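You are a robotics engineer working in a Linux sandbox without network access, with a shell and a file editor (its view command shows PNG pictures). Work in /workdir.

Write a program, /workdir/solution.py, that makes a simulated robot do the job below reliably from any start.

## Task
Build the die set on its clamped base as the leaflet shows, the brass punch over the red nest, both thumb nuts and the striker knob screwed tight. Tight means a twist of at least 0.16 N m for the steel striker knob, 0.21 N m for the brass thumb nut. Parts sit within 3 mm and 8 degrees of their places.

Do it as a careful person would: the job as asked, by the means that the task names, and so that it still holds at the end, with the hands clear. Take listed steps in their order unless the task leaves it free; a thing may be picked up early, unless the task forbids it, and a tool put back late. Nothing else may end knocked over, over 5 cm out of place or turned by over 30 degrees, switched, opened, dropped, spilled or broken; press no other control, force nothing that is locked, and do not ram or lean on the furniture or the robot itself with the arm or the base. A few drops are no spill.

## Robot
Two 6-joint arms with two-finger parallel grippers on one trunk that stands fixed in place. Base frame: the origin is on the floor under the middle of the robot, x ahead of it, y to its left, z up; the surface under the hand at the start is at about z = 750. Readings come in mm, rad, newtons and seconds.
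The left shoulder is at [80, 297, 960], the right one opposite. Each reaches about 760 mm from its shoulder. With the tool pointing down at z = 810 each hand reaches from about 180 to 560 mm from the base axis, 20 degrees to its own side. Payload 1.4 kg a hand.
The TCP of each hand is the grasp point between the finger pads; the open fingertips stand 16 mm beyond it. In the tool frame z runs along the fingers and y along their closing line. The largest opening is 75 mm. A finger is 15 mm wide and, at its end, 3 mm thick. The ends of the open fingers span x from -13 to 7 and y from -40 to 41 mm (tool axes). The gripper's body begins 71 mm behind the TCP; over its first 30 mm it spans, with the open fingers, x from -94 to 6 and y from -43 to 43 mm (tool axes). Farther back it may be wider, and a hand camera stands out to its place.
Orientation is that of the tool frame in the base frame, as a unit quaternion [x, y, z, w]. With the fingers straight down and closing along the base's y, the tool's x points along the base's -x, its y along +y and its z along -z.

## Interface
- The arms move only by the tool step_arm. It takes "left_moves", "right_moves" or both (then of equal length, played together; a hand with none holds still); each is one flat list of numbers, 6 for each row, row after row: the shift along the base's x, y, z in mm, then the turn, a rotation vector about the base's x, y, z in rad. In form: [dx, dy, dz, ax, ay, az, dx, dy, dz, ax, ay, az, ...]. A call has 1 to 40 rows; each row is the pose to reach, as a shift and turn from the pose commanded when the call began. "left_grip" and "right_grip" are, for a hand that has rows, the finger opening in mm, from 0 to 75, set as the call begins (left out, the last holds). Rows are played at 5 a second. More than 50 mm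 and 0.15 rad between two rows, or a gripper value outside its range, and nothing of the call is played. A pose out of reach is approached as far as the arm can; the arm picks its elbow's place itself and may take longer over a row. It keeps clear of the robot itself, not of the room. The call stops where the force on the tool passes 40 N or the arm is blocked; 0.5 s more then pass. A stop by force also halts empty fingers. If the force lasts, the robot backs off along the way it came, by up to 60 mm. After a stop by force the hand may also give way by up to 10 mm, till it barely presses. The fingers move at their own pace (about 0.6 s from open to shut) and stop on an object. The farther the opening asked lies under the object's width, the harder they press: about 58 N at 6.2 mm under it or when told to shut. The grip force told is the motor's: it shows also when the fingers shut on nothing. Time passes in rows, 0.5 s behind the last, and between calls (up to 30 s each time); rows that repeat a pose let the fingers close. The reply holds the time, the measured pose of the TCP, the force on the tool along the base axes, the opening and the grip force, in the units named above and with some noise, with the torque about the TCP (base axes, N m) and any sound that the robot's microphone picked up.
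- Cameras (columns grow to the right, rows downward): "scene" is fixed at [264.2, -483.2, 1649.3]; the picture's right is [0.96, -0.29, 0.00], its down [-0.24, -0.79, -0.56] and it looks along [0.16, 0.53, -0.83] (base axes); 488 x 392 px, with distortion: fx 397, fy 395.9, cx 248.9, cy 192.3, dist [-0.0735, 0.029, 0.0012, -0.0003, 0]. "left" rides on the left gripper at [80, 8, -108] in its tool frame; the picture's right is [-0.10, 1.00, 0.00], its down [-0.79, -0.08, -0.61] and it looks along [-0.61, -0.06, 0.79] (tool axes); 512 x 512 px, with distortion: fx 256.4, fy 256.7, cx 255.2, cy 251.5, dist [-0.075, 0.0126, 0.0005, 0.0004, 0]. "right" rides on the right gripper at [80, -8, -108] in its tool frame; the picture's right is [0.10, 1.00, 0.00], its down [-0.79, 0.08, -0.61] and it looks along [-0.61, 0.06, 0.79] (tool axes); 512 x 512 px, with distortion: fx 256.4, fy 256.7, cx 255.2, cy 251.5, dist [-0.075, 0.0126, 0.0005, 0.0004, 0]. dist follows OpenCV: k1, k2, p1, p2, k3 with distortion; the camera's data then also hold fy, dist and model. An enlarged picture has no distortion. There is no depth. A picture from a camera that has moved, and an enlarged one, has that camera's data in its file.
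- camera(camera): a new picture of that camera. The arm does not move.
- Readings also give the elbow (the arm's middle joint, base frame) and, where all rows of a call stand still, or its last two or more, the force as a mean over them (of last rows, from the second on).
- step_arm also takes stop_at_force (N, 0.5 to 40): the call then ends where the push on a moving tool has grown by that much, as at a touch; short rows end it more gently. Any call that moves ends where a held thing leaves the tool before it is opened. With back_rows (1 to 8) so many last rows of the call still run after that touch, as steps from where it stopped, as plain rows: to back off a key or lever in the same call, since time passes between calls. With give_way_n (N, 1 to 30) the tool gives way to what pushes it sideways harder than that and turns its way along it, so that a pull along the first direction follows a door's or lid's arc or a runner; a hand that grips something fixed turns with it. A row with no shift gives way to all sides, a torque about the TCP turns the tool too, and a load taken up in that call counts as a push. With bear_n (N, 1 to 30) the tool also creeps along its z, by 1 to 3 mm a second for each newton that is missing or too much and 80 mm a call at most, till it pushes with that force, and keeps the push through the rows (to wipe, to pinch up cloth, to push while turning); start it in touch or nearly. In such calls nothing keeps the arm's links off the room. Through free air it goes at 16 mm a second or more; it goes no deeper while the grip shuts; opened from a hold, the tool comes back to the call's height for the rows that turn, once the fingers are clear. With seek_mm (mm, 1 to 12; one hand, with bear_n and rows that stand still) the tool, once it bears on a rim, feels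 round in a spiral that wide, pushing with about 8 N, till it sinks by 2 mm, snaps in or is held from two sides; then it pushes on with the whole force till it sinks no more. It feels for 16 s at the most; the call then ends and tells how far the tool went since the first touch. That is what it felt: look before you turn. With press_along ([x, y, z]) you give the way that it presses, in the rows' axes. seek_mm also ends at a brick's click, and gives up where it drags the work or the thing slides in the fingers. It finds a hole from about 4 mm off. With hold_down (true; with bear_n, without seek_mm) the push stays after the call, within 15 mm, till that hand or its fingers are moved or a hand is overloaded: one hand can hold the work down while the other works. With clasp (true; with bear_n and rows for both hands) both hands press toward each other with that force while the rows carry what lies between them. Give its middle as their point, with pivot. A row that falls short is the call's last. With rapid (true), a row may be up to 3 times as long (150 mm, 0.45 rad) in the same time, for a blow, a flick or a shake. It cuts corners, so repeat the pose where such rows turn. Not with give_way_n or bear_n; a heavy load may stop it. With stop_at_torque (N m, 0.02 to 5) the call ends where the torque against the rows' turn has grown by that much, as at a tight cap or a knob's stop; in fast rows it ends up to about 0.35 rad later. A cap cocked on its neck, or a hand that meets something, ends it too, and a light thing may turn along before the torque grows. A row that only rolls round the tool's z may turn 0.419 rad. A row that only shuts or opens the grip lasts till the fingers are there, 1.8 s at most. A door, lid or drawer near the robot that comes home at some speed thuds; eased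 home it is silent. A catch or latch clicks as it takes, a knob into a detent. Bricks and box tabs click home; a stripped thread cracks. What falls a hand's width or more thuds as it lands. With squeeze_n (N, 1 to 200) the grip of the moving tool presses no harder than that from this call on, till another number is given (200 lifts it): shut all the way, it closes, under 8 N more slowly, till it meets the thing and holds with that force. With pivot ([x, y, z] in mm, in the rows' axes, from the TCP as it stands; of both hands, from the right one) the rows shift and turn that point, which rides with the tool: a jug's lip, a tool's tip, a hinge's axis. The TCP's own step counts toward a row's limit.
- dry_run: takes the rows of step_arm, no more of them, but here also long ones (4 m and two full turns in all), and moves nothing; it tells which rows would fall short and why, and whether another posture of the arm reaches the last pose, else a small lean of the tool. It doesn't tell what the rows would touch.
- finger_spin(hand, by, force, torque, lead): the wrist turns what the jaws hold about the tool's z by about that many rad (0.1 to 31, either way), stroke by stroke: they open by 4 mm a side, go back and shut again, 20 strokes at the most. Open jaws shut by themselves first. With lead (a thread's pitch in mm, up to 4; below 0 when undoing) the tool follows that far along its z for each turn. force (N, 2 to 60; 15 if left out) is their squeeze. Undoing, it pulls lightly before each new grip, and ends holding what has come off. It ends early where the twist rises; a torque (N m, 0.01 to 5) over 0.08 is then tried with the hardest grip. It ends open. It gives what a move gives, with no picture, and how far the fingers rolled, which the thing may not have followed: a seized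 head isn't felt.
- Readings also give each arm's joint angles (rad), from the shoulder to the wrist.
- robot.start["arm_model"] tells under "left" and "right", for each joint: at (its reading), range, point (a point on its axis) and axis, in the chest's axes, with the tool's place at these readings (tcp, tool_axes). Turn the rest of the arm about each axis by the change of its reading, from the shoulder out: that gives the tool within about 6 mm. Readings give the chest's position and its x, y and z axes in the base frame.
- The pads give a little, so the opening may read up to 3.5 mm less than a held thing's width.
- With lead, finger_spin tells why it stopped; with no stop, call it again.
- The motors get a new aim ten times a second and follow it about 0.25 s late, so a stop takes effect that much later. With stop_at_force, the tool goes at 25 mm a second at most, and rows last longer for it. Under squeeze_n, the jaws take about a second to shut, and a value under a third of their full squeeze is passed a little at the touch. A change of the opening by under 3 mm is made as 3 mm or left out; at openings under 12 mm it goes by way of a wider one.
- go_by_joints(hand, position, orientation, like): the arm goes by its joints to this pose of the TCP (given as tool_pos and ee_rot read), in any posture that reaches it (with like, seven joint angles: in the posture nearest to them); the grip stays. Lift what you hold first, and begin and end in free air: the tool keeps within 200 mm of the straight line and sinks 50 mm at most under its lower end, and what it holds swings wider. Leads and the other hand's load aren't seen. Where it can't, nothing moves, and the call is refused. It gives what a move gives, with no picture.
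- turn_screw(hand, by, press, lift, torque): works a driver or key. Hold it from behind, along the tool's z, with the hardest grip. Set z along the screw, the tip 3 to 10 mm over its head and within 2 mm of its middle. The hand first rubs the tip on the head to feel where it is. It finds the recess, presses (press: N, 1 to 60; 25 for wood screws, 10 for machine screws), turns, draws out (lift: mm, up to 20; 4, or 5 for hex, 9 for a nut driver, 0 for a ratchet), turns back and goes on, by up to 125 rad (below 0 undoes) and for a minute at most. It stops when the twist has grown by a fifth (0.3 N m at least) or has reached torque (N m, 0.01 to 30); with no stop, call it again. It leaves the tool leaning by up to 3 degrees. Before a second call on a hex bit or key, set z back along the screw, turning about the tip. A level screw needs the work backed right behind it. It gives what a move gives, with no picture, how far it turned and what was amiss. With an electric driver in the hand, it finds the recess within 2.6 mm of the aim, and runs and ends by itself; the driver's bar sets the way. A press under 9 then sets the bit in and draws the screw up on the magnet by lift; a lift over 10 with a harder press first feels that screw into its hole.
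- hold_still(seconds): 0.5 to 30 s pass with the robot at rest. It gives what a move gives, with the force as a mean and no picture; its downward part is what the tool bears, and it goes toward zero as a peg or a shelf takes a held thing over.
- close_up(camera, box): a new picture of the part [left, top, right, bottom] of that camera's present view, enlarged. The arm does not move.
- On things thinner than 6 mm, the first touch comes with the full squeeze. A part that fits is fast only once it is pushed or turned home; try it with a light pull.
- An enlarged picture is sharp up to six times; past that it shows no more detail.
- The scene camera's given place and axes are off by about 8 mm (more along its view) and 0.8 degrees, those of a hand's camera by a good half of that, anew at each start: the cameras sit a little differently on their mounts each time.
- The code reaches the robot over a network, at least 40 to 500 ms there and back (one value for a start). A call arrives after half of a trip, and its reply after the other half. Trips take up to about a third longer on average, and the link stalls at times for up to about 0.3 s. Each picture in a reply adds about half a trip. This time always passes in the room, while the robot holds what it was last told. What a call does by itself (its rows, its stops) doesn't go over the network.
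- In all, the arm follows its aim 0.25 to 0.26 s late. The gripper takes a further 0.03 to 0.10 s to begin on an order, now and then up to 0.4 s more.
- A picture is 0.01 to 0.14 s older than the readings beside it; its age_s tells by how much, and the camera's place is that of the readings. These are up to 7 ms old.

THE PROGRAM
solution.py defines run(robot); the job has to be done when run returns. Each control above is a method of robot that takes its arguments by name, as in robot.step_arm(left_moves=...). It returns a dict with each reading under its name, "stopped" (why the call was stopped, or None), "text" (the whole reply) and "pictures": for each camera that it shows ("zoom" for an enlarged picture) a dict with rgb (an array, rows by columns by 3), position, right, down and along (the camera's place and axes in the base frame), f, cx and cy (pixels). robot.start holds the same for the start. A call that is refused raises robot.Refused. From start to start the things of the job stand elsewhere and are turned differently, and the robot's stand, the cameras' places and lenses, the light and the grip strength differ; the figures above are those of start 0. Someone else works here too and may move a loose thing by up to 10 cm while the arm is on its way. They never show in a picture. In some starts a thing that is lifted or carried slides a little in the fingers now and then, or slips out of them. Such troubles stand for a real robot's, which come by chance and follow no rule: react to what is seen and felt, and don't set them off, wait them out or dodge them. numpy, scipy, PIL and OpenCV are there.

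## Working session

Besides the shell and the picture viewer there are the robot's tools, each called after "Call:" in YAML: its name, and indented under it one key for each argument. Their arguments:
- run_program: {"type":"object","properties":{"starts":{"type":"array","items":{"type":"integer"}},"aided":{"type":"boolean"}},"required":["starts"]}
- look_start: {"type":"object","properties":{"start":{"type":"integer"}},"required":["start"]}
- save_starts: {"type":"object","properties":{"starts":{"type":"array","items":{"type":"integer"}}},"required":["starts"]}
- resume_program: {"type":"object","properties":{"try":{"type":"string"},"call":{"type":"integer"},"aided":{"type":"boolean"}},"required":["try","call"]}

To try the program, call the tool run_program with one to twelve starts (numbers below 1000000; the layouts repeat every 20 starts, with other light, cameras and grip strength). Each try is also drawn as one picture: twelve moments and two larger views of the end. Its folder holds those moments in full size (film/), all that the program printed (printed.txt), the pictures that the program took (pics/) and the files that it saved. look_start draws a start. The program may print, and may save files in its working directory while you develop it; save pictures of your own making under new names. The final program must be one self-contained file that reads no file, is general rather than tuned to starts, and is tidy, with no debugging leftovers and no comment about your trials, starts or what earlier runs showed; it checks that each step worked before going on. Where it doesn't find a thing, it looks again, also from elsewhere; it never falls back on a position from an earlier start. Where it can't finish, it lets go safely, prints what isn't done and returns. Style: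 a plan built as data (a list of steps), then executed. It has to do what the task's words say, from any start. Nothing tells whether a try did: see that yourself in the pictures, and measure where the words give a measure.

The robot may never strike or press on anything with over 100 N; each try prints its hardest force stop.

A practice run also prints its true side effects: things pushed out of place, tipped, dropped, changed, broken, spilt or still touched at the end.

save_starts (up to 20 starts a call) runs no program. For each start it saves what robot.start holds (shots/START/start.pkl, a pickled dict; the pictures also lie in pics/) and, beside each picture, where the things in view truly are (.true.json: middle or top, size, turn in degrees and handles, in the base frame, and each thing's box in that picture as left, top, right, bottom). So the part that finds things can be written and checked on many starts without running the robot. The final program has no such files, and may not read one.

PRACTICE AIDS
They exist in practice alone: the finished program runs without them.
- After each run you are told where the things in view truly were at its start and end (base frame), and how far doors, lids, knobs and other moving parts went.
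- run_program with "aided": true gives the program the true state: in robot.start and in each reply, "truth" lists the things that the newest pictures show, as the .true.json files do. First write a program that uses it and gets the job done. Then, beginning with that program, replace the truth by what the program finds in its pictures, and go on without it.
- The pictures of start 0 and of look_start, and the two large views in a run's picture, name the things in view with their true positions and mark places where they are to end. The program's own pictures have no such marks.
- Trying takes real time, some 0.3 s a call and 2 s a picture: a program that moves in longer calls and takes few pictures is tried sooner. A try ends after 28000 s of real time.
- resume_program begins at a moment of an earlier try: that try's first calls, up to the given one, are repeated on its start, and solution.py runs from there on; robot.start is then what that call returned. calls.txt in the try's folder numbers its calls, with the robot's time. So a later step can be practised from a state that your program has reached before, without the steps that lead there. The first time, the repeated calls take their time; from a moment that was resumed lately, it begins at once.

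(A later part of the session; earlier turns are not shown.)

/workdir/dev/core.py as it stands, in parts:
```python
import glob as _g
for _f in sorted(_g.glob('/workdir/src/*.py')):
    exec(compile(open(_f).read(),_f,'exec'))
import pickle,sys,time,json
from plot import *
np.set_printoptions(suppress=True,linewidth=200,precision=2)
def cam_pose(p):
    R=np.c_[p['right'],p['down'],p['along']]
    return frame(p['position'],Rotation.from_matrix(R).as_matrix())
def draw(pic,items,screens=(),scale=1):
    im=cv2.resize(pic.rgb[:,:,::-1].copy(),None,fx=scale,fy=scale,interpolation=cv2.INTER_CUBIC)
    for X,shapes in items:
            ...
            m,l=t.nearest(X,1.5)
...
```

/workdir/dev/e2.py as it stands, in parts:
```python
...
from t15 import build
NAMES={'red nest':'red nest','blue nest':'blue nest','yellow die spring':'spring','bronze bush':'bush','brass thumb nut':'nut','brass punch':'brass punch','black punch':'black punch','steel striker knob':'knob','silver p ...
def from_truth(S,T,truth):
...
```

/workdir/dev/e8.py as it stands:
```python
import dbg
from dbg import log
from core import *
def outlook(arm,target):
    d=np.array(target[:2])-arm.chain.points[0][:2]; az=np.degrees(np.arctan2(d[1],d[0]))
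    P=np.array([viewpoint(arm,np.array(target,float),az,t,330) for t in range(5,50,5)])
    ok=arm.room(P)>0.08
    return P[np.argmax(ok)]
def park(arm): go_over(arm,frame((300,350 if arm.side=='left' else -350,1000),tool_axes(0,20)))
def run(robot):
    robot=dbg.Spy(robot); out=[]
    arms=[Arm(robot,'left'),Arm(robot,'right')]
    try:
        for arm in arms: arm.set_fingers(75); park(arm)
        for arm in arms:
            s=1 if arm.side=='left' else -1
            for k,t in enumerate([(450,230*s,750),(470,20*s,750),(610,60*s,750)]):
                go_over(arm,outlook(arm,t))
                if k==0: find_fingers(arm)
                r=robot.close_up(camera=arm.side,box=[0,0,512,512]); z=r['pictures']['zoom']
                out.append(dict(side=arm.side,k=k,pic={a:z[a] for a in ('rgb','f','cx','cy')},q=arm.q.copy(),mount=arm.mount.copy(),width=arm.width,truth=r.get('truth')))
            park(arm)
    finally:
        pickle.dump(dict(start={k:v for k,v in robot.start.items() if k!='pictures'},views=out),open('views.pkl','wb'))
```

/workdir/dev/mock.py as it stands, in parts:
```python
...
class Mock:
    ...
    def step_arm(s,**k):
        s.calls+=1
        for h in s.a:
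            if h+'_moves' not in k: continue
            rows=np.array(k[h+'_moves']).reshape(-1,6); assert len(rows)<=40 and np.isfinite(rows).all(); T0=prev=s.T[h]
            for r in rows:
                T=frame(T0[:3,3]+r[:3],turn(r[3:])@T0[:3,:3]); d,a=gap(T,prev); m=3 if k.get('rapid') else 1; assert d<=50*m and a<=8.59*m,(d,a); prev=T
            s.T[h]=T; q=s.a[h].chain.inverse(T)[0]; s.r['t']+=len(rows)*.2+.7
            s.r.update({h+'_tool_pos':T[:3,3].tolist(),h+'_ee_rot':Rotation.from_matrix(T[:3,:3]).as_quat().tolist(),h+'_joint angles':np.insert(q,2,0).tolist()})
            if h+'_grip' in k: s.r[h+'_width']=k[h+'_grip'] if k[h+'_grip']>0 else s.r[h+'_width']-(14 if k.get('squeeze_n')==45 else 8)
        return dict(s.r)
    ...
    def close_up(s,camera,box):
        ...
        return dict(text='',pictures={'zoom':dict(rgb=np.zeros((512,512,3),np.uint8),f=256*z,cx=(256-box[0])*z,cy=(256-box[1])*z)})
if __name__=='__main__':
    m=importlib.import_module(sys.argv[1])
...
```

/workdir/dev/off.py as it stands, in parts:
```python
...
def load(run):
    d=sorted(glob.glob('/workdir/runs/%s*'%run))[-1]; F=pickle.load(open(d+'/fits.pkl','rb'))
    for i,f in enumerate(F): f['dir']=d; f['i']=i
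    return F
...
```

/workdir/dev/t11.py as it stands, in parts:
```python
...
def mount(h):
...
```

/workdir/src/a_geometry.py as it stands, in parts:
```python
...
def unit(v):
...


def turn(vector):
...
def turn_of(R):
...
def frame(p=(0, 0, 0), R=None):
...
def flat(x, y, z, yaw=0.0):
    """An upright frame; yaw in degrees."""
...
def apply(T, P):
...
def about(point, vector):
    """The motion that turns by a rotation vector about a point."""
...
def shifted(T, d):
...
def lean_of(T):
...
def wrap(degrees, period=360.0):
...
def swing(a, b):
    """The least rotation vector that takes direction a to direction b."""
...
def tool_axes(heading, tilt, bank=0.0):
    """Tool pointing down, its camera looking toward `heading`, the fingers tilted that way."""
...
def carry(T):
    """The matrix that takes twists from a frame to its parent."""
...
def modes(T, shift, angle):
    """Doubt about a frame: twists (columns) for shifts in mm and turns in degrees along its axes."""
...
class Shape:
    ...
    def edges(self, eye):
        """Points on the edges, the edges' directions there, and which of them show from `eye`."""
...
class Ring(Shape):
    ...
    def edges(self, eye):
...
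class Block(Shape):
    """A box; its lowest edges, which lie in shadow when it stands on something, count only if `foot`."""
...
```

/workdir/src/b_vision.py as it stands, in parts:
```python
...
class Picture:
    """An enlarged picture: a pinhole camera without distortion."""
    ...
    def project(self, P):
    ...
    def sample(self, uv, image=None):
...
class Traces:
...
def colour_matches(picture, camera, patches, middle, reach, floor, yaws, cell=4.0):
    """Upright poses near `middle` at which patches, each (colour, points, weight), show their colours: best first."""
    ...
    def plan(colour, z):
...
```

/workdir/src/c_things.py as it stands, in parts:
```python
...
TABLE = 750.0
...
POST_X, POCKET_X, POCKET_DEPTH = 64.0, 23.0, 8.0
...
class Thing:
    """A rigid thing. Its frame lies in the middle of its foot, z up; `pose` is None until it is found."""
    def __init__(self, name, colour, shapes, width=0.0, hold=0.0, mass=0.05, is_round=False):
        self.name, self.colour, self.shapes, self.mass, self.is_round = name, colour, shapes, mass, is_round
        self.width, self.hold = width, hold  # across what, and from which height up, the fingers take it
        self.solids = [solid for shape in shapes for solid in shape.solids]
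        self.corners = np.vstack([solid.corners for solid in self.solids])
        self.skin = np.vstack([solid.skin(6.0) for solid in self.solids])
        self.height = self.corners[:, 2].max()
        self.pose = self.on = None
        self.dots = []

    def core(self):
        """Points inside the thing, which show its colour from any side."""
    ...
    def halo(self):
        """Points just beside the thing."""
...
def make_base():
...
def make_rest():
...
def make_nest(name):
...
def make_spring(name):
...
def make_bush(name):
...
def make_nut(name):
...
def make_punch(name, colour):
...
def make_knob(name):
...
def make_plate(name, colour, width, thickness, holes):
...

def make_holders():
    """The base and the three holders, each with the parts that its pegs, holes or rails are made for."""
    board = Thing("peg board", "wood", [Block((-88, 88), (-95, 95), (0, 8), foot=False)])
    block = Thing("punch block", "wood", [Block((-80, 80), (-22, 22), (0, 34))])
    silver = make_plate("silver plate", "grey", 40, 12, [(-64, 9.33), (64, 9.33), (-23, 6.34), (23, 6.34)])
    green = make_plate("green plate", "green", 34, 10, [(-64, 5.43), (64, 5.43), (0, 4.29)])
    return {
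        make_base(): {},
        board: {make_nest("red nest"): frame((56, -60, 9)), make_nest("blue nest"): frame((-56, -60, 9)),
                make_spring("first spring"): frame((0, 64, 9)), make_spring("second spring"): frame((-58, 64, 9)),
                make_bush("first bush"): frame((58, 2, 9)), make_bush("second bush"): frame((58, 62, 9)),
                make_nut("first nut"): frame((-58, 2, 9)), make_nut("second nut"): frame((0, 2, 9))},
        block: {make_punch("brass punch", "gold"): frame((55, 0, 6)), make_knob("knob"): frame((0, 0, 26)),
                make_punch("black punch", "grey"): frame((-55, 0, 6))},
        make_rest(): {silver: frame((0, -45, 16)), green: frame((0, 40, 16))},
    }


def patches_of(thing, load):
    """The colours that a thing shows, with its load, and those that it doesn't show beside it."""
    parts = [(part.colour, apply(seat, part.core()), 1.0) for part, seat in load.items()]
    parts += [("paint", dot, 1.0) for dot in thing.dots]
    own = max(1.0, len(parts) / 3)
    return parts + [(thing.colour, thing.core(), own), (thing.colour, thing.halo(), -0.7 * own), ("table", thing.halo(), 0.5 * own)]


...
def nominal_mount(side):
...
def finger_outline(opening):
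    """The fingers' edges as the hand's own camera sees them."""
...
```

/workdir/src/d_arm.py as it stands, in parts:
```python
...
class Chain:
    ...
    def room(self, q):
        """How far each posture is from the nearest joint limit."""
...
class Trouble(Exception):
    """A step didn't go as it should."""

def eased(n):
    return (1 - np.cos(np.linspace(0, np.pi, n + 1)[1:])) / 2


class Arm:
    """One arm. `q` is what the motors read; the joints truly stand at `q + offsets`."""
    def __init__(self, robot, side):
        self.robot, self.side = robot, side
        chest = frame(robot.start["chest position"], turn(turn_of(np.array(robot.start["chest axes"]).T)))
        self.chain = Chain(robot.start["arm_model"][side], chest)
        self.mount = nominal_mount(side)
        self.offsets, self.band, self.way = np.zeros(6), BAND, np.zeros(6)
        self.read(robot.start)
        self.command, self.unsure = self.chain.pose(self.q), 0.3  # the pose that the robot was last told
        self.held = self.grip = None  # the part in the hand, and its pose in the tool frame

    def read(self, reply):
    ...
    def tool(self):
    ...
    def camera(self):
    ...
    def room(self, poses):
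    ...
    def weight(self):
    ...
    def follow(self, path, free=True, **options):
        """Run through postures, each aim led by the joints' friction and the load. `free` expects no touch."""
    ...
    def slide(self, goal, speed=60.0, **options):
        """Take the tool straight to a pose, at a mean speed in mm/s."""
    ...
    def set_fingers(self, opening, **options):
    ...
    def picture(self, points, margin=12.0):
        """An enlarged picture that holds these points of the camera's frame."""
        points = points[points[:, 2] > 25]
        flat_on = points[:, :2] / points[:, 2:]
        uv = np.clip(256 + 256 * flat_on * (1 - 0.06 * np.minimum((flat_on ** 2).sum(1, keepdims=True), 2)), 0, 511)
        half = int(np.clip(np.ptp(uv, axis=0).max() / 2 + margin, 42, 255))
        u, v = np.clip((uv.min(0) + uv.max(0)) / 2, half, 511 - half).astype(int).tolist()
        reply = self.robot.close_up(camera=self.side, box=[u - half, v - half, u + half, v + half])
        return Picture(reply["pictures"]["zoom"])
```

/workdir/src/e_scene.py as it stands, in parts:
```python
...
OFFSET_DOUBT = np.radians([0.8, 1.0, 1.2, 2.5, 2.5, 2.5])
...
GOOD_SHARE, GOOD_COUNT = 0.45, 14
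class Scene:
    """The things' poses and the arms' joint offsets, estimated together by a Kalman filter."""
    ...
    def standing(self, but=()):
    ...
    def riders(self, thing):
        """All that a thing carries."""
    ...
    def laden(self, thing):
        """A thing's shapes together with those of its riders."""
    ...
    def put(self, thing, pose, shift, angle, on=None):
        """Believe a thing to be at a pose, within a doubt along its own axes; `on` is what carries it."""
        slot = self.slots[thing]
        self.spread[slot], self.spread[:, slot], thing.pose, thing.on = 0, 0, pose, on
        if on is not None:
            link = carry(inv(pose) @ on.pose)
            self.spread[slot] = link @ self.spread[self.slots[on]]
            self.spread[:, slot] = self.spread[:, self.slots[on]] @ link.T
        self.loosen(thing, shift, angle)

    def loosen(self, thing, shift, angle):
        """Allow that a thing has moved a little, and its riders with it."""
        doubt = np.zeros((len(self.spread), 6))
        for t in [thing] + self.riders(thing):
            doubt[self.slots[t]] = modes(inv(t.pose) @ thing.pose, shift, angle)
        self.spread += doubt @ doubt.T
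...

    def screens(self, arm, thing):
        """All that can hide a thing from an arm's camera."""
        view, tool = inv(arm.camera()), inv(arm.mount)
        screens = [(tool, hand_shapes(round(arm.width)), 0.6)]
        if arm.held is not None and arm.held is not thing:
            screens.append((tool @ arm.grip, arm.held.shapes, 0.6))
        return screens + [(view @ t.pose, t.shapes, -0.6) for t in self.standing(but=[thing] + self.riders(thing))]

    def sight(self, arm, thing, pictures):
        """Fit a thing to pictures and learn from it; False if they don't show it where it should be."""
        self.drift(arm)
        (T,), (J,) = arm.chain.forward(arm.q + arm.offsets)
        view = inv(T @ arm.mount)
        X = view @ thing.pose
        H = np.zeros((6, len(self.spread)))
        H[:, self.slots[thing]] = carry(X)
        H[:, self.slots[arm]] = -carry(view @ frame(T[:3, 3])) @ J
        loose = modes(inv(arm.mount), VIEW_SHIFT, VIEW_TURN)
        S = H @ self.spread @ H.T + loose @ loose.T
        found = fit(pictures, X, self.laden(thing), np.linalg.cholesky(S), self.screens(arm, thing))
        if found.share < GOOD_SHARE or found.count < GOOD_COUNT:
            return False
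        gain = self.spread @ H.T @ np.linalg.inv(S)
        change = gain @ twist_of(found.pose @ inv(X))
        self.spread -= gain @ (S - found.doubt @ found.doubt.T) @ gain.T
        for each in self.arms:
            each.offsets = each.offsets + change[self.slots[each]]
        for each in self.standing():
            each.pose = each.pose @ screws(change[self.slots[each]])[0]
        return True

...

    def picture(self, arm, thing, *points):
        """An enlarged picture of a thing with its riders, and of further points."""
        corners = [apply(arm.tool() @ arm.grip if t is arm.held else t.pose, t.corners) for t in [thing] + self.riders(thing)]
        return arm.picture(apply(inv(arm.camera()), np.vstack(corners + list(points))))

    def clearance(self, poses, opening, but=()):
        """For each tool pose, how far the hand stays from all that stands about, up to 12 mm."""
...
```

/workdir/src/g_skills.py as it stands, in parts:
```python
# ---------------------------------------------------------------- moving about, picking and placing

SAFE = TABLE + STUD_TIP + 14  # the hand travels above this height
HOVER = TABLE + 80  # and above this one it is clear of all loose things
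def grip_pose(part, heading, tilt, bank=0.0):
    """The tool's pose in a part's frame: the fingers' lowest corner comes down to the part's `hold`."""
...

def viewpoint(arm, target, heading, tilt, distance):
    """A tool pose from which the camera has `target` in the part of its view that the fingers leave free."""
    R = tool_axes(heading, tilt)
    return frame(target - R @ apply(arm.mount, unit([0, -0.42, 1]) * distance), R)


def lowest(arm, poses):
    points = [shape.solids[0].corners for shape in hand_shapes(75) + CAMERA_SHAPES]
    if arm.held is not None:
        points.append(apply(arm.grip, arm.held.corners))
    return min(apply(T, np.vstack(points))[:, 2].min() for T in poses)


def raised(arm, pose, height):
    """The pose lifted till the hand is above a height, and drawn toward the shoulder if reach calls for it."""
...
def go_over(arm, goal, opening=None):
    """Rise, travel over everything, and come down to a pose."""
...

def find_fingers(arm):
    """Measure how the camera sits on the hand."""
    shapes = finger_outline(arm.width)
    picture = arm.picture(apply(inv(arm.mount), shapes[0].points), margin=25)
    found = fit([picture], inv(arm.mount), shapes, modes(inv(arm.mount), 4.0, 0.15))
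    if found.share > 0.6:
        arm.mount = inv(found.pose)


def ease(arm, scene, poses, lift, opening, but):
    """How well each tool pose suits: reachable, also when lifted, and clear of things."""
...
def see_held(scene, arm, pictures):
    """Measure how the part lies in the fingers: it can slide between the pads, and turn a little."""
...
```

```bash
cd /workdir && python3 - <<'EOF'
p='src/c_things.py'; s=open(p).read()
s=s.replace('''        self.pose = self.on = None
        self.dots = []
''','''        self.pose = self.on = self.seat = None  # also what carries it, and its pose on that
        self.dots, self.gates = [], ()
''')
a=s.index('def make_holders'); b=s.index('def patches_of')
s=s[:a]+'''def make_things():
    """The base, and the three holders with the parts that their pegs, holes and rails are made for."""
    board = Thing("peg board", "wood", [Block((-88, 88), (-95, 95), (0, 8), foot=False)])
    block, rest = Thing("punch block", "wood", [Block((-80, 80), (-22, 22), (0, 34))]), make_rest()
    silver = make_plate("silver plate", "grey", 40, 12, [(-64, 9.33), (64, 9.33), (-23, 6.34), (23, 6.34)])
    green = make_plate("green plate", "green", 34, 10, [(-64, 5.43), (64, 5.43), (0, 4.29)])
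    places = [(make_nest("red nest"), board, (56, -60, 9)), (make_nest("blue nest"), board, (-56, -60, 9)),
              (make_spring("first spring"), board, (-58, 64, 9)), (make_spring("second spring"), board, (0, 64, 9)),
              (make_bush("first bush"), board, (58, 2, 9)), (make_bush("second bush"), board, (58, 62, 9)),
              (make_nut("first nut"), board, (0, 2, 9)), (make_nut("second nut"), board, (-58, 2, 9)),
              (make_punch("brass punch", "gold"), block, (55, 0, 6)), (make_punch("black punch", "grey"), block, (-55, 0, 6)),
              (make_knob("knob"), block, (0, 0, 26)), (silver, rest, (0, -45, 16)), (green, rest, (0, 40, 16))]
    for part, holder, place in places:
        part.on, part.seat = holder, frame(place)
    return [make_base(), board, block, rest] + [part for part, _, _ in places]


'''+s[b:]
s=s.replace('''    parts = [(part.colour, apply(seat, part.core()), 1.0) for part, seat in load.items()]''','''    parts = [(part.colour, apply(part.seat, part.core()), 1.0) for part in load]''')
open(p,'w').write(s)

p='src/d_arm.py'; s=open(p).read()
s=s.replace('''        self.mount = nominal_mount(side)
''','''        self.mount, self.white, self.knows_mount = nominal_mount(side), 1.0, False
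''')
s=s.replace('''        return Picture(reply["pictures"]["zoom"])''','''        return Picture(reply["pictures"]["zoom"], self.white)

    def view(self):
        """All that the camera sees. The grey body of the gripper tells the colour of the light."""
        data = self.robot.close_up(camera=self.side, box=[0, 0, 512, 512])["pictures"]["zoom"]
        grey = data["rgb"][440:500, 220:292].mean((0, 1)) + 1
        self.white = grey / grey.mean()
        return Picture(data, self.white)''')
open(p,'w').write(s)

p='src/e_scene.py'; s=open(p).read()
s=s.replace('''        self.spread[slot], self.spread[:, slot], thing.pose, thing.on = 0, 0, pose, on
        if on is not None:
            link = carry(inv(pose) @ on.pose)
            self.spread[slot] = link @ self.spread[self.slots[on]]
            self.spread[:, slot] = self.spread[:, self.slots[on]] @ link.T
        self.loosen(thing, shift, angle)
''','''        self.spread[slot], self.spread[:, slot], thing.pose, thing.on = 0, 0, pose, on
        if on is not None:
            thing.seat = inv(on.pose) @ pose
            link = carry(inv(thing.seat))
            self.spread[slot] = link @ self.spread[self.slots[on]]
            self.spread[:, slot] = self.spread[:, self.slots[on]] @ link.T
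        self.loosen(thing, shift, angle)

    def forget(self, thing):
        for each in [thing] + self.riders(thing):
            each.pose = None
''')
s=s.replace('''    def sight(self, arm, thing, pictures):
        """Fit a thing to pictures and learn from it; False if they don't show it where it should be."""''','''    def sight(self, arm, thing, pictures, spotted=False):
        """Fit a thing to pictures and learn from it; False if they don't show it where it should be.
        If it was just `spotted` by its colours, its place in the view is roughly known, but must fit better."""''')
s=s.replace('''        found = fit(pictures, X, self.laden(thing), np.linalg.cholesky(S), self.screens(arm, thing))
        if found.share < GOOD_SHARE or found.count < GOOD_COUNT:
''','''        hint = modes(X @ frame(UP * thing.height / 2, turn(swing(UP, unit(inv(X)[:3, 3])))), (6, 6, 40), 8)
        doubt = np.linalg.inv(np.linalg.inv(S) + spotted * np.linalg.inv(hint @ hint.T))
        found = fit(pictures, X, self.laden(thing), np.linalg.cholesky((doubt + doubt.T) / 2), self.screens(arm, thing))
        if found.share < GOOD_SHARE + 0.07 * spotted or found.count < GOOD_COUNT:
''')
s=s.replace('''    def picture(self, arm, thing, *points):''','''    def spot(self, arm, thing, view, middle):
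        """Pick a thing out of a wide view by its colours, and make sure of it by its edges."""
        load = [t for t in self.things.values() if t.on is thing]
        others = [apply(t.pose, t.skin)[:, :2] for t in self.standing() if bool(t.width) == bool(thing.width)]
        yaws = [0] if thing.is_round else range(0, 360, 10)
        for score, pose in colour_matches(view, arm.camera(), patches_of(thing, load), middle, 220, TABLE, yaws):
            if score < 0.5 or any(norm(skin - pose[:2, 3], axis=1).min() < 6 for skin in others):
                continue
            self.put(thing, pose, (50, 50, 8 if thing.width else 0.7), (0.15, 0.15, 0 if thing.is_round else 12))
            for part in load:
                self.put(part, pose @ part.seat, (1, 1, 0.4), (0.3, 0.3, 0 if part.is_round else 1), thing)
            picture = self.picture(arm, thing, apply(pose, thing.halo()))
            if self.sight(arm, thing, [picture], spotted=True):
                return picture
            self.forget(thing)
        return None

    def picture(self, arm, thing, *points):''')
open(p,'w').write(s)

p='src/g_skills.py'; s=open(p).read()
s=s.replace('moving about, picking and placing','moving about and looking')
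a=s.index('def viewpoint'); b=s.index('def lowest')
s=s[:a]+s[b:]
a=s.index('def find_fingers'); b=s.index('def ease')
s=s[:a]+'''def park(arm):
    pose = frame((300, 350 if arm.side == "left" else -350, 1000), tool_axes(0, 20))
    if gap(arm.tool(), pose)[0] > 45:
        go_over(arm, pose)


def face(arm, target, aside=0.0, distance=330.0):
    """Go where the camera has a point in the part of its view that the fingers leave free; False if out of reach."""
    x, y, _ = target - arm.chain.points[0]
    axes = [tool_axes(np.degrees(np.arctan2(y, x)) + aside, tilt) for tilt in range(15 if aside else 5, 50, 5)]
    poses = [frame(target - R @ apply(arm.mount, unit([0, -0.42, 1]) * distance), R) for R in axes]
    poses = [shifted(T, UP * max(0.0, SAFE - lowest(arm, [T]))) for T in poses]
    within = arm.room(poses) > 0.12
    if within.any():
        go_over(arm, poses[within.argmax()], opening=75)
        if not arm.knows_mount:
            find_fingers(arm)
    return within.any()


def find_fingers(arm):
    """Measure how the camera sits on the hand."""
    shapes = finger_outline(arm.width)
    picture = arm.picture(apply(inv(arm.mount), shapes[0].points), margin=25)
    found = fit([picture], inv(arm.mount), shapes, modes(inv(arm.mount), 4.0, 0.15))
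    if found.share > 0.6:
        arm.mount, arm.knows_mount = inv(found.pose), True


def warmth(arm, picture, points):
    """How much more red than blue a picture shows at some points."""
    return np.median(picture.sample(picture.project(apply(inv(arm.camera()), points)), picture.chroma).sum(1))


'''+s[b:]
open(p,'w').write(s)
EOF
cat > src/h_job.py <<'EOF'
# ---------------------------------------------------------------- finding things

SWEEP = [(450, 230), (470, 20), (610, 60), (450, -230), (470, -20), (610, -60),
         (600, -250), (340, -150), (450, -400), (600, 250), (340, 150), (450, 400)]
TWINS = [("red nest", "blue nest"), ("brass punch", "black punch")]  # alike in shape; the first has the warmer colour


class Job:
    """The arms and what is known about the work."""

    def __init__(self, robot):
        self.arms = [Arm(robot, "left"), Arm(robot, "right")]
        self.scene = Scene(self.arms, make_things())
        self.red_side = 0  # the sign of x, in the base's frame, of the pocket by the red dot
        self.last_seen = {}

    def use(self, arm):
        """Get the other arm out of the way."""
        park(self.arms[arm is self.arms[0]])
        return arm

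    def lose(self, thing, place):
        self.last_seen[thing] = place[:2].copy()
        self.scene.forget(thing)

    def holding(self, part):
        return next((arm for arm in self.arms if arm.held is part), None)


def find(job, things):
    """Look for things where they were last seen, from several sides, and then all over the table."""
    views = [(job.last_seen[t], aside) for t in things if t in job.last_seen for aside in (0, -45, 45)]
    for (x, y), aside in views + [(place, 0) for place in SWEEP]:
        missing = [thing for thing in things if thing.pose is None]
        if not missing:
            return
        arm = job.use(job.arms[int(y < 0)])
        if face(arm, np.array([x, y, TABLE]), aside):
            view = arm.view()
            for thing in missing:
                picture = job.scene.spot(arm, thing, view, (x, y))
                if picture is not None:
                    read_colours(job, arm, thing, picture)
    if any(thing.pose is None for thing in things):
        raise Trouble("can't find the " + " or the ".join(thing.name for thing in things if thing.pose is None))


def read_colours(job, arm, holder, picture):
    """Tell the dots apart, and the parts that differ only in colour."""
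    scene = job.scene
    if holder.dots:
        job.red_side = np.sign(max(holder.dots, key=lambda dot: warmth(arm, picture, apply(holder.pose, dot)))[0, 0])
    for warm, cold in ((scene[a], scene[b]) for a, b in TWINS):
        if warm.on is holder and cold.on is holder:
            if warmth(arm, picture, apply(warm.pose, warm.core())) < warmth(arm, picture, apply(cold.pose, cold.core())):
                for part, pose in ((warm, cold.pose), (cold, warm.pose)):
                    scene.put(part, pose, (1, 1, 0.4), (0.3, 0.3, 0), holder)


def find_all(job):
    for arm in job.arms:
        park(arm)
    find(job, [thing for thing in job.scene.things.values() if not thing.width])


def calibrate(job):
    """Each arm looks at the clamped base from three sides, which tells how its joints truly stand."""
    base = job.scene["base"]
    for arm in reversed(job.arms):
        job.use(arm)
        seen = [face(arm, apply(base.pose, UP * 50), aside, 265) and job.scene.look(arm, base) for aside in (-50, 0, 50)]
        if sum(seen) < 2:
            job.lose(base, base.pose[:3, 3])
            find(job, [base])
            raise Trouble(f"the {arm.side} camera doesn't show the base where it was seen")


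# ---------------------------------------------------------------- picking

SQUEEZE = 45.0


def headings_of(part):
    return np.arange(-180, 180, 10) if part.is_round else np.array([0, 180])


def plan_grip(job, part, goal, lift):
    """The arm and the grip that suit both the place where a part stands and the one where it goes."""
    options = []
    for arm, tilt, bank in itertools.product(job.arms, range(15, 56, 5), [0] if part.is_round else (0, 8, -8, 16, -16)):
        grips = np.array([grip_pose(part, heading, tilt, bank) for heading in headings_of(part)])
        here = ease(arm, job.scene, part.pose @ grips, 45, part.width + 14, [part])
        if np.isfinite(here.max()):
            there = ease(arm, job.scene, goal @ grips, lift, part.width + 6, [part])
            options.append((here.max() + there.max() - 0.04 * abs(tilt - 22) - 0.4 * abs(bank), arm, grips[here.argmax()]))
    score, arm, grip = max(options, key=lambda option: option[0], default=(-np.inf, None, None))
    if score < -10:
        raise Trouble(f"no hand can take the {part.name} to its place")
    return arm, grip


def make_sure(job, arm, part, with_holder):
    """Look at a part before taking it: someone may have moved it, or its holder."""
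    scene, holder = job.scene, part.on
    if with_holder and holder is not None and not holder.dots:
        scene.loosen(holder, (3, 3, 0), (0, 0, 1.5))
        if not scene.look(arm, holder):
            job.lose(holder, holder.pose[:3, 3])
            raise Trouble(f"the {holder.name} isn't where it was")
    if not scene.look(arm, part):
        if not with_holder:
            make_sure(job, arm, part, True)
            return
        job.lose(part, part.pose[:3, 3])
        part.on = None
        raise Trouble(f"the {part.name} isn't where it was")


def pick(job, arm, part, grip):
    scene = job.scene
    go_over(arm, raised(arm, part.pose @ grip, max(HOVER, part.pose[2, 3] + part.height + 12)), opening=part.width + 14)
    make_sure(job, arm, part, True)
    arm.slide(shifted(part.pose @ grip, UP * (part.height - part.hold + 4)))
    make_sure(job, arm, part, False)
    arm.slide(part.pose @ grip, 25, free=False)
    if arm.stopped or arm.tool()[2, 3] > (part.pose @ grip)[2, 3] + 4:
        raise Trouble(f"the fingers met something on the way to the {part.name}")
    arm.set_fingers(0, squeeze_n=SQUEEZE)
    if abs(arm.width - part.width) > 5:
        raise Trouble(f"the fingers didn't close on the {part.name}")
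    arm.held, arm.grip = part, inv(arm.tool()) @ part.pose
    arm.grip[1, 3] = (inv(grip))[1, 3]
    part.pose = part.on = None
    arm.slide(shifted(arm.tool(), UP * 36), 25, free=False)
    see_held(scene, arm, [scene.picture(arm, part)])


# ---------------------------------------------------------------- placing

Seat = namedtuple("Seat", "onto x z gates")  # `gates` are the heights over the seat at which a part has to enter


def seat_pose(job, seat):
    return frame((seat.x * job.red_side, 0, seat.z))


class Way:
    """The straight way down to a seat for the part in a hand."""

    def __init__(self, scene, arm, onto, seat):
        self.scene, self.arm, self.onto, self.seat = scene, arm, onto, seat

    def goal(self, up, aside=(0, 0)):
        return self.onto.pose @ frame((*aside, up)) @ self.seat @ inv(self.arm.grip)

    def miss(self):
        return (inv(self.onto.pose) @ self.arm.tool() @ self.arm.grip)[:3, 3] - self.seat[:3, 3]

    def look(self, up):
        """Measure the part in the hand and what it goes onto, from one viewpoint."""
        scene, arm, part = self.scene, self.arm, self.arm.held
        if part.is_round:
            entry = apply(self.onto.pose @ self.seat, UP * max(0, up - 12))
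            pictures = [scene.picture(arm, self.onto), scene.picture(arm, part, entry)]
        else:
            pictures = [scene.picture(arm, self.onto, apply(arm.tool() @ arm.grip, part.corners))]
        see_held(scene, arm, pictures)
        if not scene.sight(arm, self.onto, pictures):
            scene.shake(arm)
            if not scene.sight(arm, self.onto, pictures):
                raise Trouble(f"the {self.onto.name} doesn't show where it should be")

    def down(self, up, aside=(0, 0)):
        """Lower the part; False if something holds it up."""
        done = self.arm.slide(self.goal(up, aside), 25, free=False)
        lag, push = self.miss()[2] - up, self.arm.force[2] + self.arm.weight()
        return done and lag < 3.5 and (lag < 1.5 or push < 9)

    def enter(self, gate, depths):
        """Aim, and feel whether the part goes in; if not, lift it and aim again, a little to one side."""
        for attempt in range(12):
            aside = min(0.2 * attempt, 1.6) * np.array([np.cos(2.4 * attempt), np.sin(2.4 * attempt)])
            self.arm.slide(self.goal(gate + 3.5), 30, free=False)
            self.look(gate)
            if all(self.down(gate - depth, aside) for depth in depths):
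                return
        raise Trouble(f"the {self.arm.held.name} doesn't go in")


def approach(job, arm, seat):
    """Bring the part over its seat, turned so that the hand has the most room."""
    scene, part, onto = job.scene, arm.held, job.scene[seat.onto]
    turns = np.array([seat_pose(job, seat) @ flat(0, 0, 0, yaw) for yaw in headings_of(part)])
    scores = ease(arm, scene, onto.pose @ turns @ inv(arm.grip), seat.gates[0] + 16, part.width + 6, [part])
    if scores.max() < -8:
        raise Trouble(f"the {part.name} can't be put in place as it lies in the fingers")
    way = Way(scene, arm, onto, turns[scores.argmax()])
    go_over(arm, way.goal(seat.gates[0] + 14, (0, 0 if part.is_round else -45)))
    way.look(seat.gates[0])
    if not part.is_round:
        arm.slide(way.goal(seat.gates[0] + 8), 50)
    return way


def release(way, up):
    """Let go of the part, which is about `up` over its seat, and rise."""
    scene, arm, part = way.scene, way.arm, way.arm.held
    arm.held = None
    pose = way.onto.pose @ frame(way.seat[:3, 3] + UP * up)
    scene.put(part, pose, (0.5, 0.5, 2), (1, 1, 0 if part.is_round else 0.5), way.onto)
    arm.set_fingers(part.width + 8)
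    arm.slide(shifted(arm.tool(), UP * 30), 30, free=False)


def measure(job, arm, part, seat):
    """How far a part is seen to stand from its seat, or None if it doesn't show there."""
    scene, onto = job.scene, job.scene[seat.onto]
    for aside in (None, 0, -50, 50):
        if aside is None or face(arm, part.pose[:3, 3], aside, 220):
            if scene.look(arm, onto) and scene.look(arm, part):
                return (inv(onto.pose) @ part.pose)[:3, 3] - seat_pose(job, seat)[:3, 3]
    return None


def fetch(job, part, seat):
    """The arm that holds a part, after finding and picking it if need be."""
    arm = job.holding(part)
    if arm is None:
        if part.pose is None:
            find(job, [part.on or part])
        arm, grip = plan_grip(job, part, job.scene[seat.onto].pose @ seat_pose(job, seat), seat.gates[0] + 16)
        pick(job, job.use(arm), part, grip)
    return arm


def put_in(job, name, seat):
    part = job.scene[name]
    arm = fetch(job, part, seat)
    way = approach(job, arm, seat)
    for gate in seat.gates:
        way.enter(gate, (1, 4, 8) if gate > 10 else (1, 4))
    for up in (2.5, -1, -3):
        if not way.down(up):
            break
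    way.look(0)
    if way.miss()[2] > 3:
        raise Trouble(f"the {name} sticks above its place")
    release(way, 0)
    miss = measure(job, arm, part, seat)
    if miss is None:
        job.lose(part, part.pose[:3, 3])
        part.on = None
    if miss is None or norm(miss) > 2.8:
        raise Trouble(f"the {name} isn't in its place")


# ---------------------------------------------------------------- screwing

PITCH, LONGEST_STROKE = 1.25, 170


def free_span(arm, scene, part, pose, lift):
    """The widest range of turns about the part's axis, in degrees, that leaves a tool pose reachable and clear."""
    angles = np.arange(-270, 271, 10)
    poses = np.array([about(part.pose[:3, 3], UP * np.radians(a)) @ pose for a in angles])
    postures = arm.postures(poses)
    good = np.minimum(arm.chain.room(postures), arm.room([shifted(T, UP * lift) for T in poses])) > 0.09
    good[1:] &= np.nan_to_num(np.abs(np.diff(postures, axis=0)).max(1)) < 0.5
    good[good] = scene.clearance(poses[good], part.width + 10, [part]) > 3
    runs = [list(run) for ok, run in itertools.groupby(range(len(angles)), good.__getitem__) if ok]
    run = max(runs, key=len, default=[len(angles) // 2])
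    middle, half = angles[run].mean(), min(np.ptp(angles[run]), LONGEST_STROKE) / 2
    return middle - half, middle + half


def swing_round(arm, axis, pose, start, end, rate, sink=0.0, **options):
    """Turn a tool pose about an upright axis at `rate` degrees a second, sinking by some mm a turn."""
    angles = np.linspace(start, end, max(2, int(np.ceil(abs(end - start) * 5 / rate))) + 1)[1:]
    poses = [shifted(about(axis, UP * np.radians(a)) @ pose, UP * sink * (a - start) / 360) for a in angles]
    return arm.follow(arm.postures(poses), free=False, **options)


def start_thread(job, name, seat):
    """Set a threaded part onto its thread."""
    part = job.scene[name]
    arm = fetch(job, part, seat)
    way = approach(job, arm, seat)
    gate = seat.gates[0]
    way.enter(gate, (1, 4, 6) if gate > 10 else (1, 3))
    for up in np.arange(gate - 7 if gate > 10 else gate - 5, -3, -2):
        if not way.down(up):
            break
    way.look(gate)
    release(way, way.miss()[2])
    miss = measure(job, arm, part, seat)
    if miss is None or norm(miss[:2]) > 2 or lean_of(part.pose) > 5:
        raise Trouble(f"the {name} doesn't stand on its thread")


def tighten(job, name, seat, torque):
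    """Turn a part down stroke by stroke till it takes well over `torque` twice running."""
    scene, part, onto = job.scene, job.scene[name], job.scene[seat.onto]

    def axis():
        return apply(onto.pose, seat_pose(job, seat)[:3, 3])

    def height():
        return part.pose[2, 3] - axis()[2]

    def hold(tilt, up=0.0):
        return frame(axis() + UP * (height() + up)) @ grip_pose(part, 0, tilt)

    options = [(free_span(arm, scene, part, hold(tilt), 4), tilt, arm) for arm in job.arms for tilt in range(15, 41, 5)]
    (low, high), tilt, arm = max(options, key=lambda o: o[0][1] - o[0][0] - 1.5 * abs(o[1] - 20))
    at, opening, firm = (low + high) / 2, part.width + 10, 0

    def turned(up=0.0):
        return about(axis(), UP * np.radians(at)) @ hold(tilt, up)

    go_over(job.use(arm), turned(part.height + 3), opening=opening)
    if measure(job, arm, part, seat) is None:
        raise Trouble(f"the {name} doesn't show on its thread")
    arm.slide(turned(part.height + 3))
    arm.slide(turned(), 25, free=False)
    for _ in range(40):
        swing_round(arm, axis(), hold(tilt), at, high - 15 * firm, 40, opening=opening)
        at, picture = high - 15 * firm, scene.picture(arm, scene["base"])
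        scene.loosen(part, (0, 0, 0.7), 0)
        scene.sight(arm, scene["base"], [picture])
        scene.look(arm, part)
        arm.slide(turned(), 25, free=False)
        arm.set_fingers(0, squeeze_n=200 if firm else 30)
        if abs(arm.width - part.width) > 5:
            raise Trouble(f"the fingers didn't close on the {name}")
        rate, limit = (10, 1.7 * torque) if firm else (30 if height() < 3 else 40, torque)
        pose = hold(tilt, 0 if firm else -1)
        through = swing_round(arm, axis(), pose, at, low, rate, PITCH, stop_at_torque=limit)
        at += wrap(np.degrees(turn_of(arm.tool()[:3, :3] @ turned()[:3, :3].T)[2]) + 90) - 90
        arm.set_fingers(opening)
        firm = 0 if through or height() > 2.5 else firm + 1
        if firm == 3:
            break
    swing_round(arm, axis(), hold(tilt), at, (low + high) / 2, 40, opening=opening + 4)
    arm.slide(shifted(arm.tool(), UP * 25), 30, free=False)
    if firm < 3:
        raise Trouble(f"the {name} doesn't come tight")
EOF
cat > src/i_plan.py <<'EOF'
# ---------------------------------------------------------------- the plan

Step = namedtuple("Step", "words skill arguments")

RED, BLUE, ONE_POST, OTHER_POST = POCKET_X, -POCKET_X, POST_X, -POST_X  # along the base, toward the red dot
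NUT_TORQUE, KNOB_TORQUE = 0.21, 0.16
FIRST_NUT, SECOND_NUT = Seat("base", ONE_POST, 118, (16,)), Seat("base", OTHER_POST, 118, (16,))
KNOB = Seat("green plate", 0, 2, (8,))

PLAN = [
    Step("find the base and the parts", find_all, ()),
    Step("take the measure of the arms", calibrate, ()),
    Step("red nest in the pocket by the red dot", put_in, ("red nest", Seat("base", RED, 10, (8,)))),
    Step("blue nest in the pocket by the blue dot", put_in, ("blue nest", Seat("base", BLUE, 10, (8,)))),
    Step("first spring on its post", put_in, ("first spring", Seat("base", ONE_POST, 18, (116, 98)))),
    Step("second spring on its post", put_in, ("second spring", Seat("base", OTHER_POST, 18, (116, 98)))),
    Step("first bush on its spring", put_in, ("first bush", Seat("base", ONE_POST, 78, (56, 38)))),
    Step("second bush on its spring", put_in, ("second bush", Seat("base", OTHER_POST, 78, (56, 38)))),
    Step("silver plate on the bushes", put_in, ("silver plate", Seat("base", 0, 86, (48, 22)))),
    Step("brass punch over the red nest", put_in, ("brass punch", Seat("silver plate", RED, -16, (28,)))),
    Step("black punch over the blue nest", put_in, ("black punch", Seat("silver plate", BLUE, -16, (28,)))),
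    Step("green plate on the posts", put_in, ("green plate", Seat("base", 0, 108, (26, 8)))),
    Step("first thumb nut on its post", start_thread, ("first nut", FIRST_NUT)),
    Step("first thumb nut tight", tighten, ("first nut", FIRST_NUT, NUT_TORQUE)),
    Step("second thumb nut on its post", start_thread, ("second nut", SECOND_NUT)),
    Step("second thumb nut tight", tighten, ("second nut", SECOND_NUT, NUT_TORQUE)),
    Step("striker knob in the green plate", start_thread, ("knob", KNOB)),
    Step("striker knob tight", tighten, ("knob", KNOB, KNOB_TORQUE)),
]
ATTEMPTS = 5


def recover(job):
    """After a trouble: note what has left the fingers, and open empty hands."""
    for arm in job.arms:
        if arm.held is not None and arm.width < arm.held.width - 6:
            job.lose(arm.held, arm.tool()[:3, 3])
            arm.held = None
        if arm.held is None and arm.width < 60:
            arm.set_fingers(max(arm.width + 10, 30))


def carry_out(job, step):
    for _ in range(ATTEMPTS):
        try:
            step.skill(job, *step.arguments)
            return True
        except Trouble as trouble:
            print(f"{step.words}: {trouble}")
            recover(job)
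    return False


def run(robot):
    job = Job(robot)
    left = list(itertools.dropwhile(lambda step: carry_out(job, step), PLAN))
    for arm in job.arms:
        park(arm)
    print("Not done: " + "; ".join(step.words for step in left) if left else "The die set is built.")
EOF
python3 - <<'EOF'
p='/workdir/src/e_scene.py'; s=open(p).read()
s=s.replace('''    def screens(self, arm, thing):''','''    def shake(self, arm):
        """Allow that an arm's joint offsets are not what they seemed."""
        self.spread[self.slots[arm], self.slots[arm]] += np.diag((0.3 * OFFSET_DOUBT) ** 2)

    def screens(self, arm, thing):''')
open(p,'w').write(s)
EOF
```

```text
(no output)
```

```bash
cd /workdir && df -h /workdir | tail -1 && python3 - <<'EOF'
p='/workdir/src/h_job.py'; s=open(p).read()
s=s.replace("at += wrap(np.degrees(turn_of(arm.tool()[:3, :3] @ turned()[:3, :3].T)[2]) + 90) - 90","at += np.degrees(turn_of(arm.tool()[:3, :3] @ turned()[:3, :3].T)[2])")
open(p,'w').write(s)
EOF
cat > dev/dbg.py <<'EOF'
"""development hooks: log every fit and move, keep the pictures, keep the state after each step"""
import core,pickle,os,cv2,numpy as np,sys,traceback
from core import *
LOGF=None; FITS=[]; NOW=[0]; TRUTH={}; REP=[]; JOB=[None]; BASECALL=[0]; PICS=[True]; SEEN={}
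def log(*a):
    global LOGF
    if LOGF is None: LOGF=open('log.txt','w')
    print('%4d %6.1f'%(BASECALL[0]+len(REP),NOW[0]),*[np.round(x,1).tolist() if isinstance(x,np.ndarray) else round(x,2) if isinstance(x,float) else x for x in a],file=LOGF,flush=True)
def true(name):
    key={'knob':'knob','silver plate':'silver','green plate':'green back'}.get(name,name.replace('first ','').replace('second ',''))
    return [(t['centre'],t['yaw'],t['tilt']) for t in TRUTH.get('now',[]) if key in t['name']]
class Spy:
    def __init__(s,r): s._r=r; s.start=r.start; s.Refused=r.Refused; s._note(r.start)
    def _note(s,rep):
        NOW[0]=rep.get('t',NOW[0])
        if rep.get('truth'):
            TRUTH['now']=rep['truth']; held=[a.held.name.split()[-1] for a in JOB[0].arms if a.held] if JOB[0] else []
            for t in rep['truth']:
                L=SEEN.setdefault(t['name'],[]); c=np.array(t['centre'])
                if any(h in t['name'] for h in held) or any(k in t['name'] for k in ('weight','collar')): continue
                if not any(norm(c-x)<3.5 for x in L):
                    if len(L)>=(2 if any(k in t['name'] for k in ('nut','bush','spring')) else 1): log('   TRUTH',t['name'],t['centre'],t['yaw'],t['tilt'])
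                    L.append(c)
    def __getattr__(s,n):
        f=getattr(s._r,n)
        def g(**k):
            rep=f(**k)
            REP.append((n,k,{a:b for a,b in rep.items() if a!='pictures'})); s._note(rep)
            extra=[l for l in rep['text'].split('\n') if l and not l.startswith(('t:','left','right','chest','stopped'))]
            if n!='close_up' and (rep.get('stopped') or extra): log('   !!',n,(rep.get('stopped') or '')[:70],extra)
            return rep
        return g
_fit=core.fit
def fit_spy(pictures,X,shapes,doubt,screens=()):
    f=_fit(pictures,X,shapes,doubt,screens)
    L=sys._getframe(1).f_locals; th=L.get('thing') or L.get('part'); name=th.name if th else 'fingers'
    d=inv(X)@f.pose; k=len(FITS); arm=L.get('arm'); by=sys._getframe(1).f_code.co_name
    log('   fit#%d'%k,arm.side[0],'held' if by=='see_held' else '',name,'share',float(f.share),'n',int(f.count),'moved',d[:3,3],np.degrees(turn_of(d[:3,:3])),'r',[p.key[0] for p in pictures])
    FITS.append(dict(name=name,X0=X,X=f.pose,doubt0=doubt,doubt=f.doubt,share=f.share,count=f.count,call=len(REP),side=arm.side,q=arm.q.copy(),offsets=arm.offsets.copy(),mount=arm.mount.copy(),width=arm.width,held=arm.held.name if arm.held else None,grip=arm.grip,pics=[p.key for p in pictures],by=by,
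        poses={t.name:(t.pose,t.on and t.on.name) for t in JOB[0].scene.standing()},camera=arm.camera(),white=arm.white))
    return f
core.fit=fit_spy
_P=core.Picture.__init__; NP=[0]
def pinit(s,data,white=1.0):
    _P(s,data,white); k=NP[0]; NP[0]+=1; s.key=(k,s.f,*s.centre)
    if PICS[0]: os.makedirs('raw',exist_ok=True); cv2.imwrite('raw/%03d.jpg'%k,data['rgb'][:,:,::-1],[cv2.IMWRITE_JPEG_QUALITY,97,cv2.IMWRITE_JPEG_SAMPLING_FACTOR,0x111111])
core.Picture.__init__=pinit
def wrap_fn(owner,name,after):
    f=getattr(owner,name)
    def g(*a,**k):
        r=f(*a,**k); after(r,*a,**k); return r
    setattr(owner,name,g)
def attitude(R):
    x=-R[:3,0]+R[:3,2]; return 'head',int(np.degrees(np.arctan2(x[1],x[0]))),'tilt',int(np.degrees(np.arccos(-R[2,2]))),'bank',int(np.degrees(np.arcsin(R[2,1])))
wrap_fn(core.Way,'down',lambda r,w,up,aside=(0,0): log('  down',float(up),np.array(aside),r,'miss',w.miss(),'F',w.arm.force))
wrap_fn(core.Way,'look',lambda r,w,up: log('  look miss',w.miss(),'lean',float(lean_of(inv(w.onto.pose)@w.arm.tool()@w.arm.grip)),'w',w.arm.width))
wrap_fn(core,'plan_grip',lambda r,job,part,*a: log(' grip',part.name,r[0].side,*attitude(part.pose@r[1])))
wrap_fn(core,'pick',lambda r,job,arm,part,G: log(' picked',arm.width,'off',(arm.grip@G)[:3,3],np.degrees(turn_of((arm.grip@G)[:3,:3]))))
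wrap_fn(core,'approach',lambda w,*a: log(' approach',*attitude(w.arm.tool())))
wrap_fn(core,'measure',lambda r,job,arm,part,seat: log(' measured',part.name,r,true(part.name)))
wrap_fn(core,'swing_round',lambda r,arm,axis,pose,a,b,rate,*x,**k: 'stop_at_torque' in k and log('  stroke',arm.side[0],int(a),int(b),rate,r,*attitude(arm.tool()),'M',float(arm.moment[2]),'F',arm.force,'w',arm.width,'h',float(sys._getframe(2).f_locals['height']()) if 'height' in sys._getframe(2).f_locals else '',true(sys._getframe(2).f_locals['part'].name)))
core.print=lambda *a: log('PRINT',*a)
KEEP=('offsets','band','way','command','unsure','mount','grip','q','width','force','moment','white','knows_mount','stopped')
def keep(job,i):
    S=job.scene
    st=dict(arms={a.side:dict({k:getattr(a,k) for k in KEEP},held=a.held.name if a.held else None,chain=a.chain.__dict__) for a in S.arms},
            poses={t.name:(t.pose,t.on and t.on.name,t.seat) for t in S.things.values()},spread=S.spread,calls=BASECALL[0]+len(REP),red=job.red_side)
    os.makedirs('st',exist_ok=True); pickle.dump(st,open('st/%02d.pkl'%i,'wb'))
def restore(job,fn):
    st=pickle.load(open(fn,'rb')); S=job.scene; T=S.things
    for a in S.arms:
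        d=dict(st['arms'][a.side]); h=d.pop('held'); a.chain.__dict__.update(d.pop('chain')); a.__dict__.update(d); a.held=T.get(h)
    for n,(p,on,seat) in st['poses'].items(): T[n].pose=p; T[n].on=T.get(on); T[n].seat=seat
    S.last_view={a:(a.q,a.held.mass if a.held else 0) for a in S.arms}
    S.spread=st['spread']; BASECALL[0]=st['calls']; job.red_side=st['red']
def run(robot,resume=None,last=99):
    """resume: (run folder, index of the step to begin with)"""
    if resume: robot.start={**pickle.load(open('/workdir/shots/%d/start.pkl'%(int(resume[0].split('start')[1])%20),'rb')),**robot.start}
    robot=Spy(robot); _init,_carry,plan=core.Job.__init__,core.carry_out,core.PLAN
    def init(job,r):
        _init(job,r); JOB[0]=job
        if resume: restore(job,'/workdir/runs/%s/st/%02d.pkl'%resume)
    def carry(job,step):
        i=[s.words for s in plan].index(step.words); keep(job,i); log('STEP',i,step.words,'cpu',int(time.process_time())); return _carry(job,step)
    core.Job.__init__,core.carry_out,core.PLAN=init,carry,plan[resume[1] if resume else 0:last+1]
    try: core.run(robot)
    except Exception: log('CRASH',traceback.format_exc()); raise
    finally:
        core.Job.__init__,core.carry_out,core.PLAN=_init,_carry,plan
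        pickle.dump(FITS,open('fits.pkl','wb')); pickle.dump(REP,open('rep.pkl','wb'))
EOF
python3 - <<'EOF'
s=open('/workdir/dev/mock.py').read()
a=s.index("if __name__")
s=s[:a]+'''import dbg
dbg.PICS[0]=False
W=[0]; CUR=[None]
def matches(picture,camera,patches,middle,reach,floor,yaws):
    thing=sys._getframe(1).f_locals['thing']; tr={t['name']:t for t in CUR[0].start['truth']}; n=CUR[0].n
    T=lambda k: flat(*tr[k]['centre'][:2],750,tr[k]['yaw'])
    if thing.name=='base': P=flat(483,-89 if n==15 else 11,750,-90)
    else:
        k,part={'peg board':('red nest','red nest'),'punch block':('brass punch','brass punch'),'plate rest':('silver punch plate','silver plate')}[thing.name]
        P=T(k)@inv(frame(dbg.JOB[0].scene[part].seat[:3,3]*(1,1,0)))
    if norm(P[:2,3]-middle)<150: yield 1,P
core.colour_matches=matches
core.warmth=lambda arm,picture,points: points[0,1] if points[0,0]<470 else -points[0,1]
core.read_colours=lambda job,*a: setattr(job,'red_side',-1)
for name in ('pick','tighten'):
    def hook(f):
        def g(job,a,b,*r): W[0]=(b if f.__name__!='tighten' else job.scene[a]).width; return f(job,a,b,*r)
        return g
    old=getattr(core,name); new=hook(old); setattr(core,name,new)
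    core.PLAN=[s._replace(skill=new) if s.skill is old else s for s in core.PLAN]
if __name__=='__main__':
    for n in sys.argv[1:]:
        dbg.LOGF=open(f'log{n}.txt','w'); dbg.REP.clear(); dbg.FITS.clear()
        r=CUR[0]=Mock(int(n)); r.n=int(n); t=time.time(); dbg.run(r); print(n,'sim s',int(r.r['t']),'calls',r.calls,'pics',r.pics,'cpu',int(time.time()-t),[l[18:100] for l in open(f'log{n}.txt') if 'PRINT' in l][:3])
'''
s=s.replace("else s.r[h+'_width']-(14 if k.get('squeeze_n')==45 else 8)","else W[0]\n        s.r['stopped']='torque' if 'stop_at_torque' in k else None")
open('/workdir/dev/mock.py','w').write(s)
EOF
python3 dev/mock.py 0 && grep -E "STEP|grip|approach|stroke|PRINT" tmp/mock/log0.txt | cut -c12-120
```

```text
/dev/vda        252G  2.2G   79G   3% /
0 sim s 529 calls 316 pics 165 cpu 18 ["silver plate on the bushes: the silver plate doesn't go in\n", "silver plate on the bushes: the silver plate doesn't go in\n", "silver plate on the bushes: the silver plate doesn't go in\n"]
 STEP 0 find the base and the parts cpu 0
 STEP 1 take the measure of the arms cpu 1
 STEP 2 red nest in the pocket by the red dot cpu 1
  grip red nest left head -43 tilt 50 bank 0
  approach head 30 tilt 49 bank 0
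 STEP 3 blue nest in the pocket by the blue dot cpu 3
  grip blue nest left head -93 tilt 39 bank 0
  approach head -109 tilt 39 bank 0
 STEP 4 first spring on its post cpu 5
  grip first spring left head -93 tilt 24 bank 0
  approach head -49 tilt 25 bank 0
 STEP 5 second spring on its post cpu 7
  grip second spring left head -93 tilt 29 bank 0
  approach head -59 tilt 30 bank 0
 STEP 6 first bush on its spring cpu 9
  grip first bush left head -83 tilt 20 bank 0
  approach head -79 tilt 19 bank 0
 STEP 7 second bush on its spring cpu 11
  grip second bush left head -103 tilt 24 bank 0
  approach head -40 tilt 25 bank 0
 STEP 8 silver plate on the bushes cpu 13
  grip silver plate right head -60 tilt 29 bank 0
  approach head 91 tilt 30 bank 0
 PRINT silver plate on the bushes: the silver plate doesn't go in
  approach head 91 tilt 29 bank 0
 PRINT silver plate on the bushes: the silver plate doesn't go in
  approach head 90 tilt 29 bank 0
 PRINT silver plate on the bushes: the silver plate doesn't go in
  approach head 90 tilt 29 bank 0
 PRINT silver plate on the bushes: the silver plate doesn't go in
  approach head 90 tilt 29 bank 0
 PRINT silver plate on the bushes: the silver plate doesn't go in
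 PRINT Not done: silver plate on the bushes; brass punch over the red nest; black punch over the blue nest; g
```

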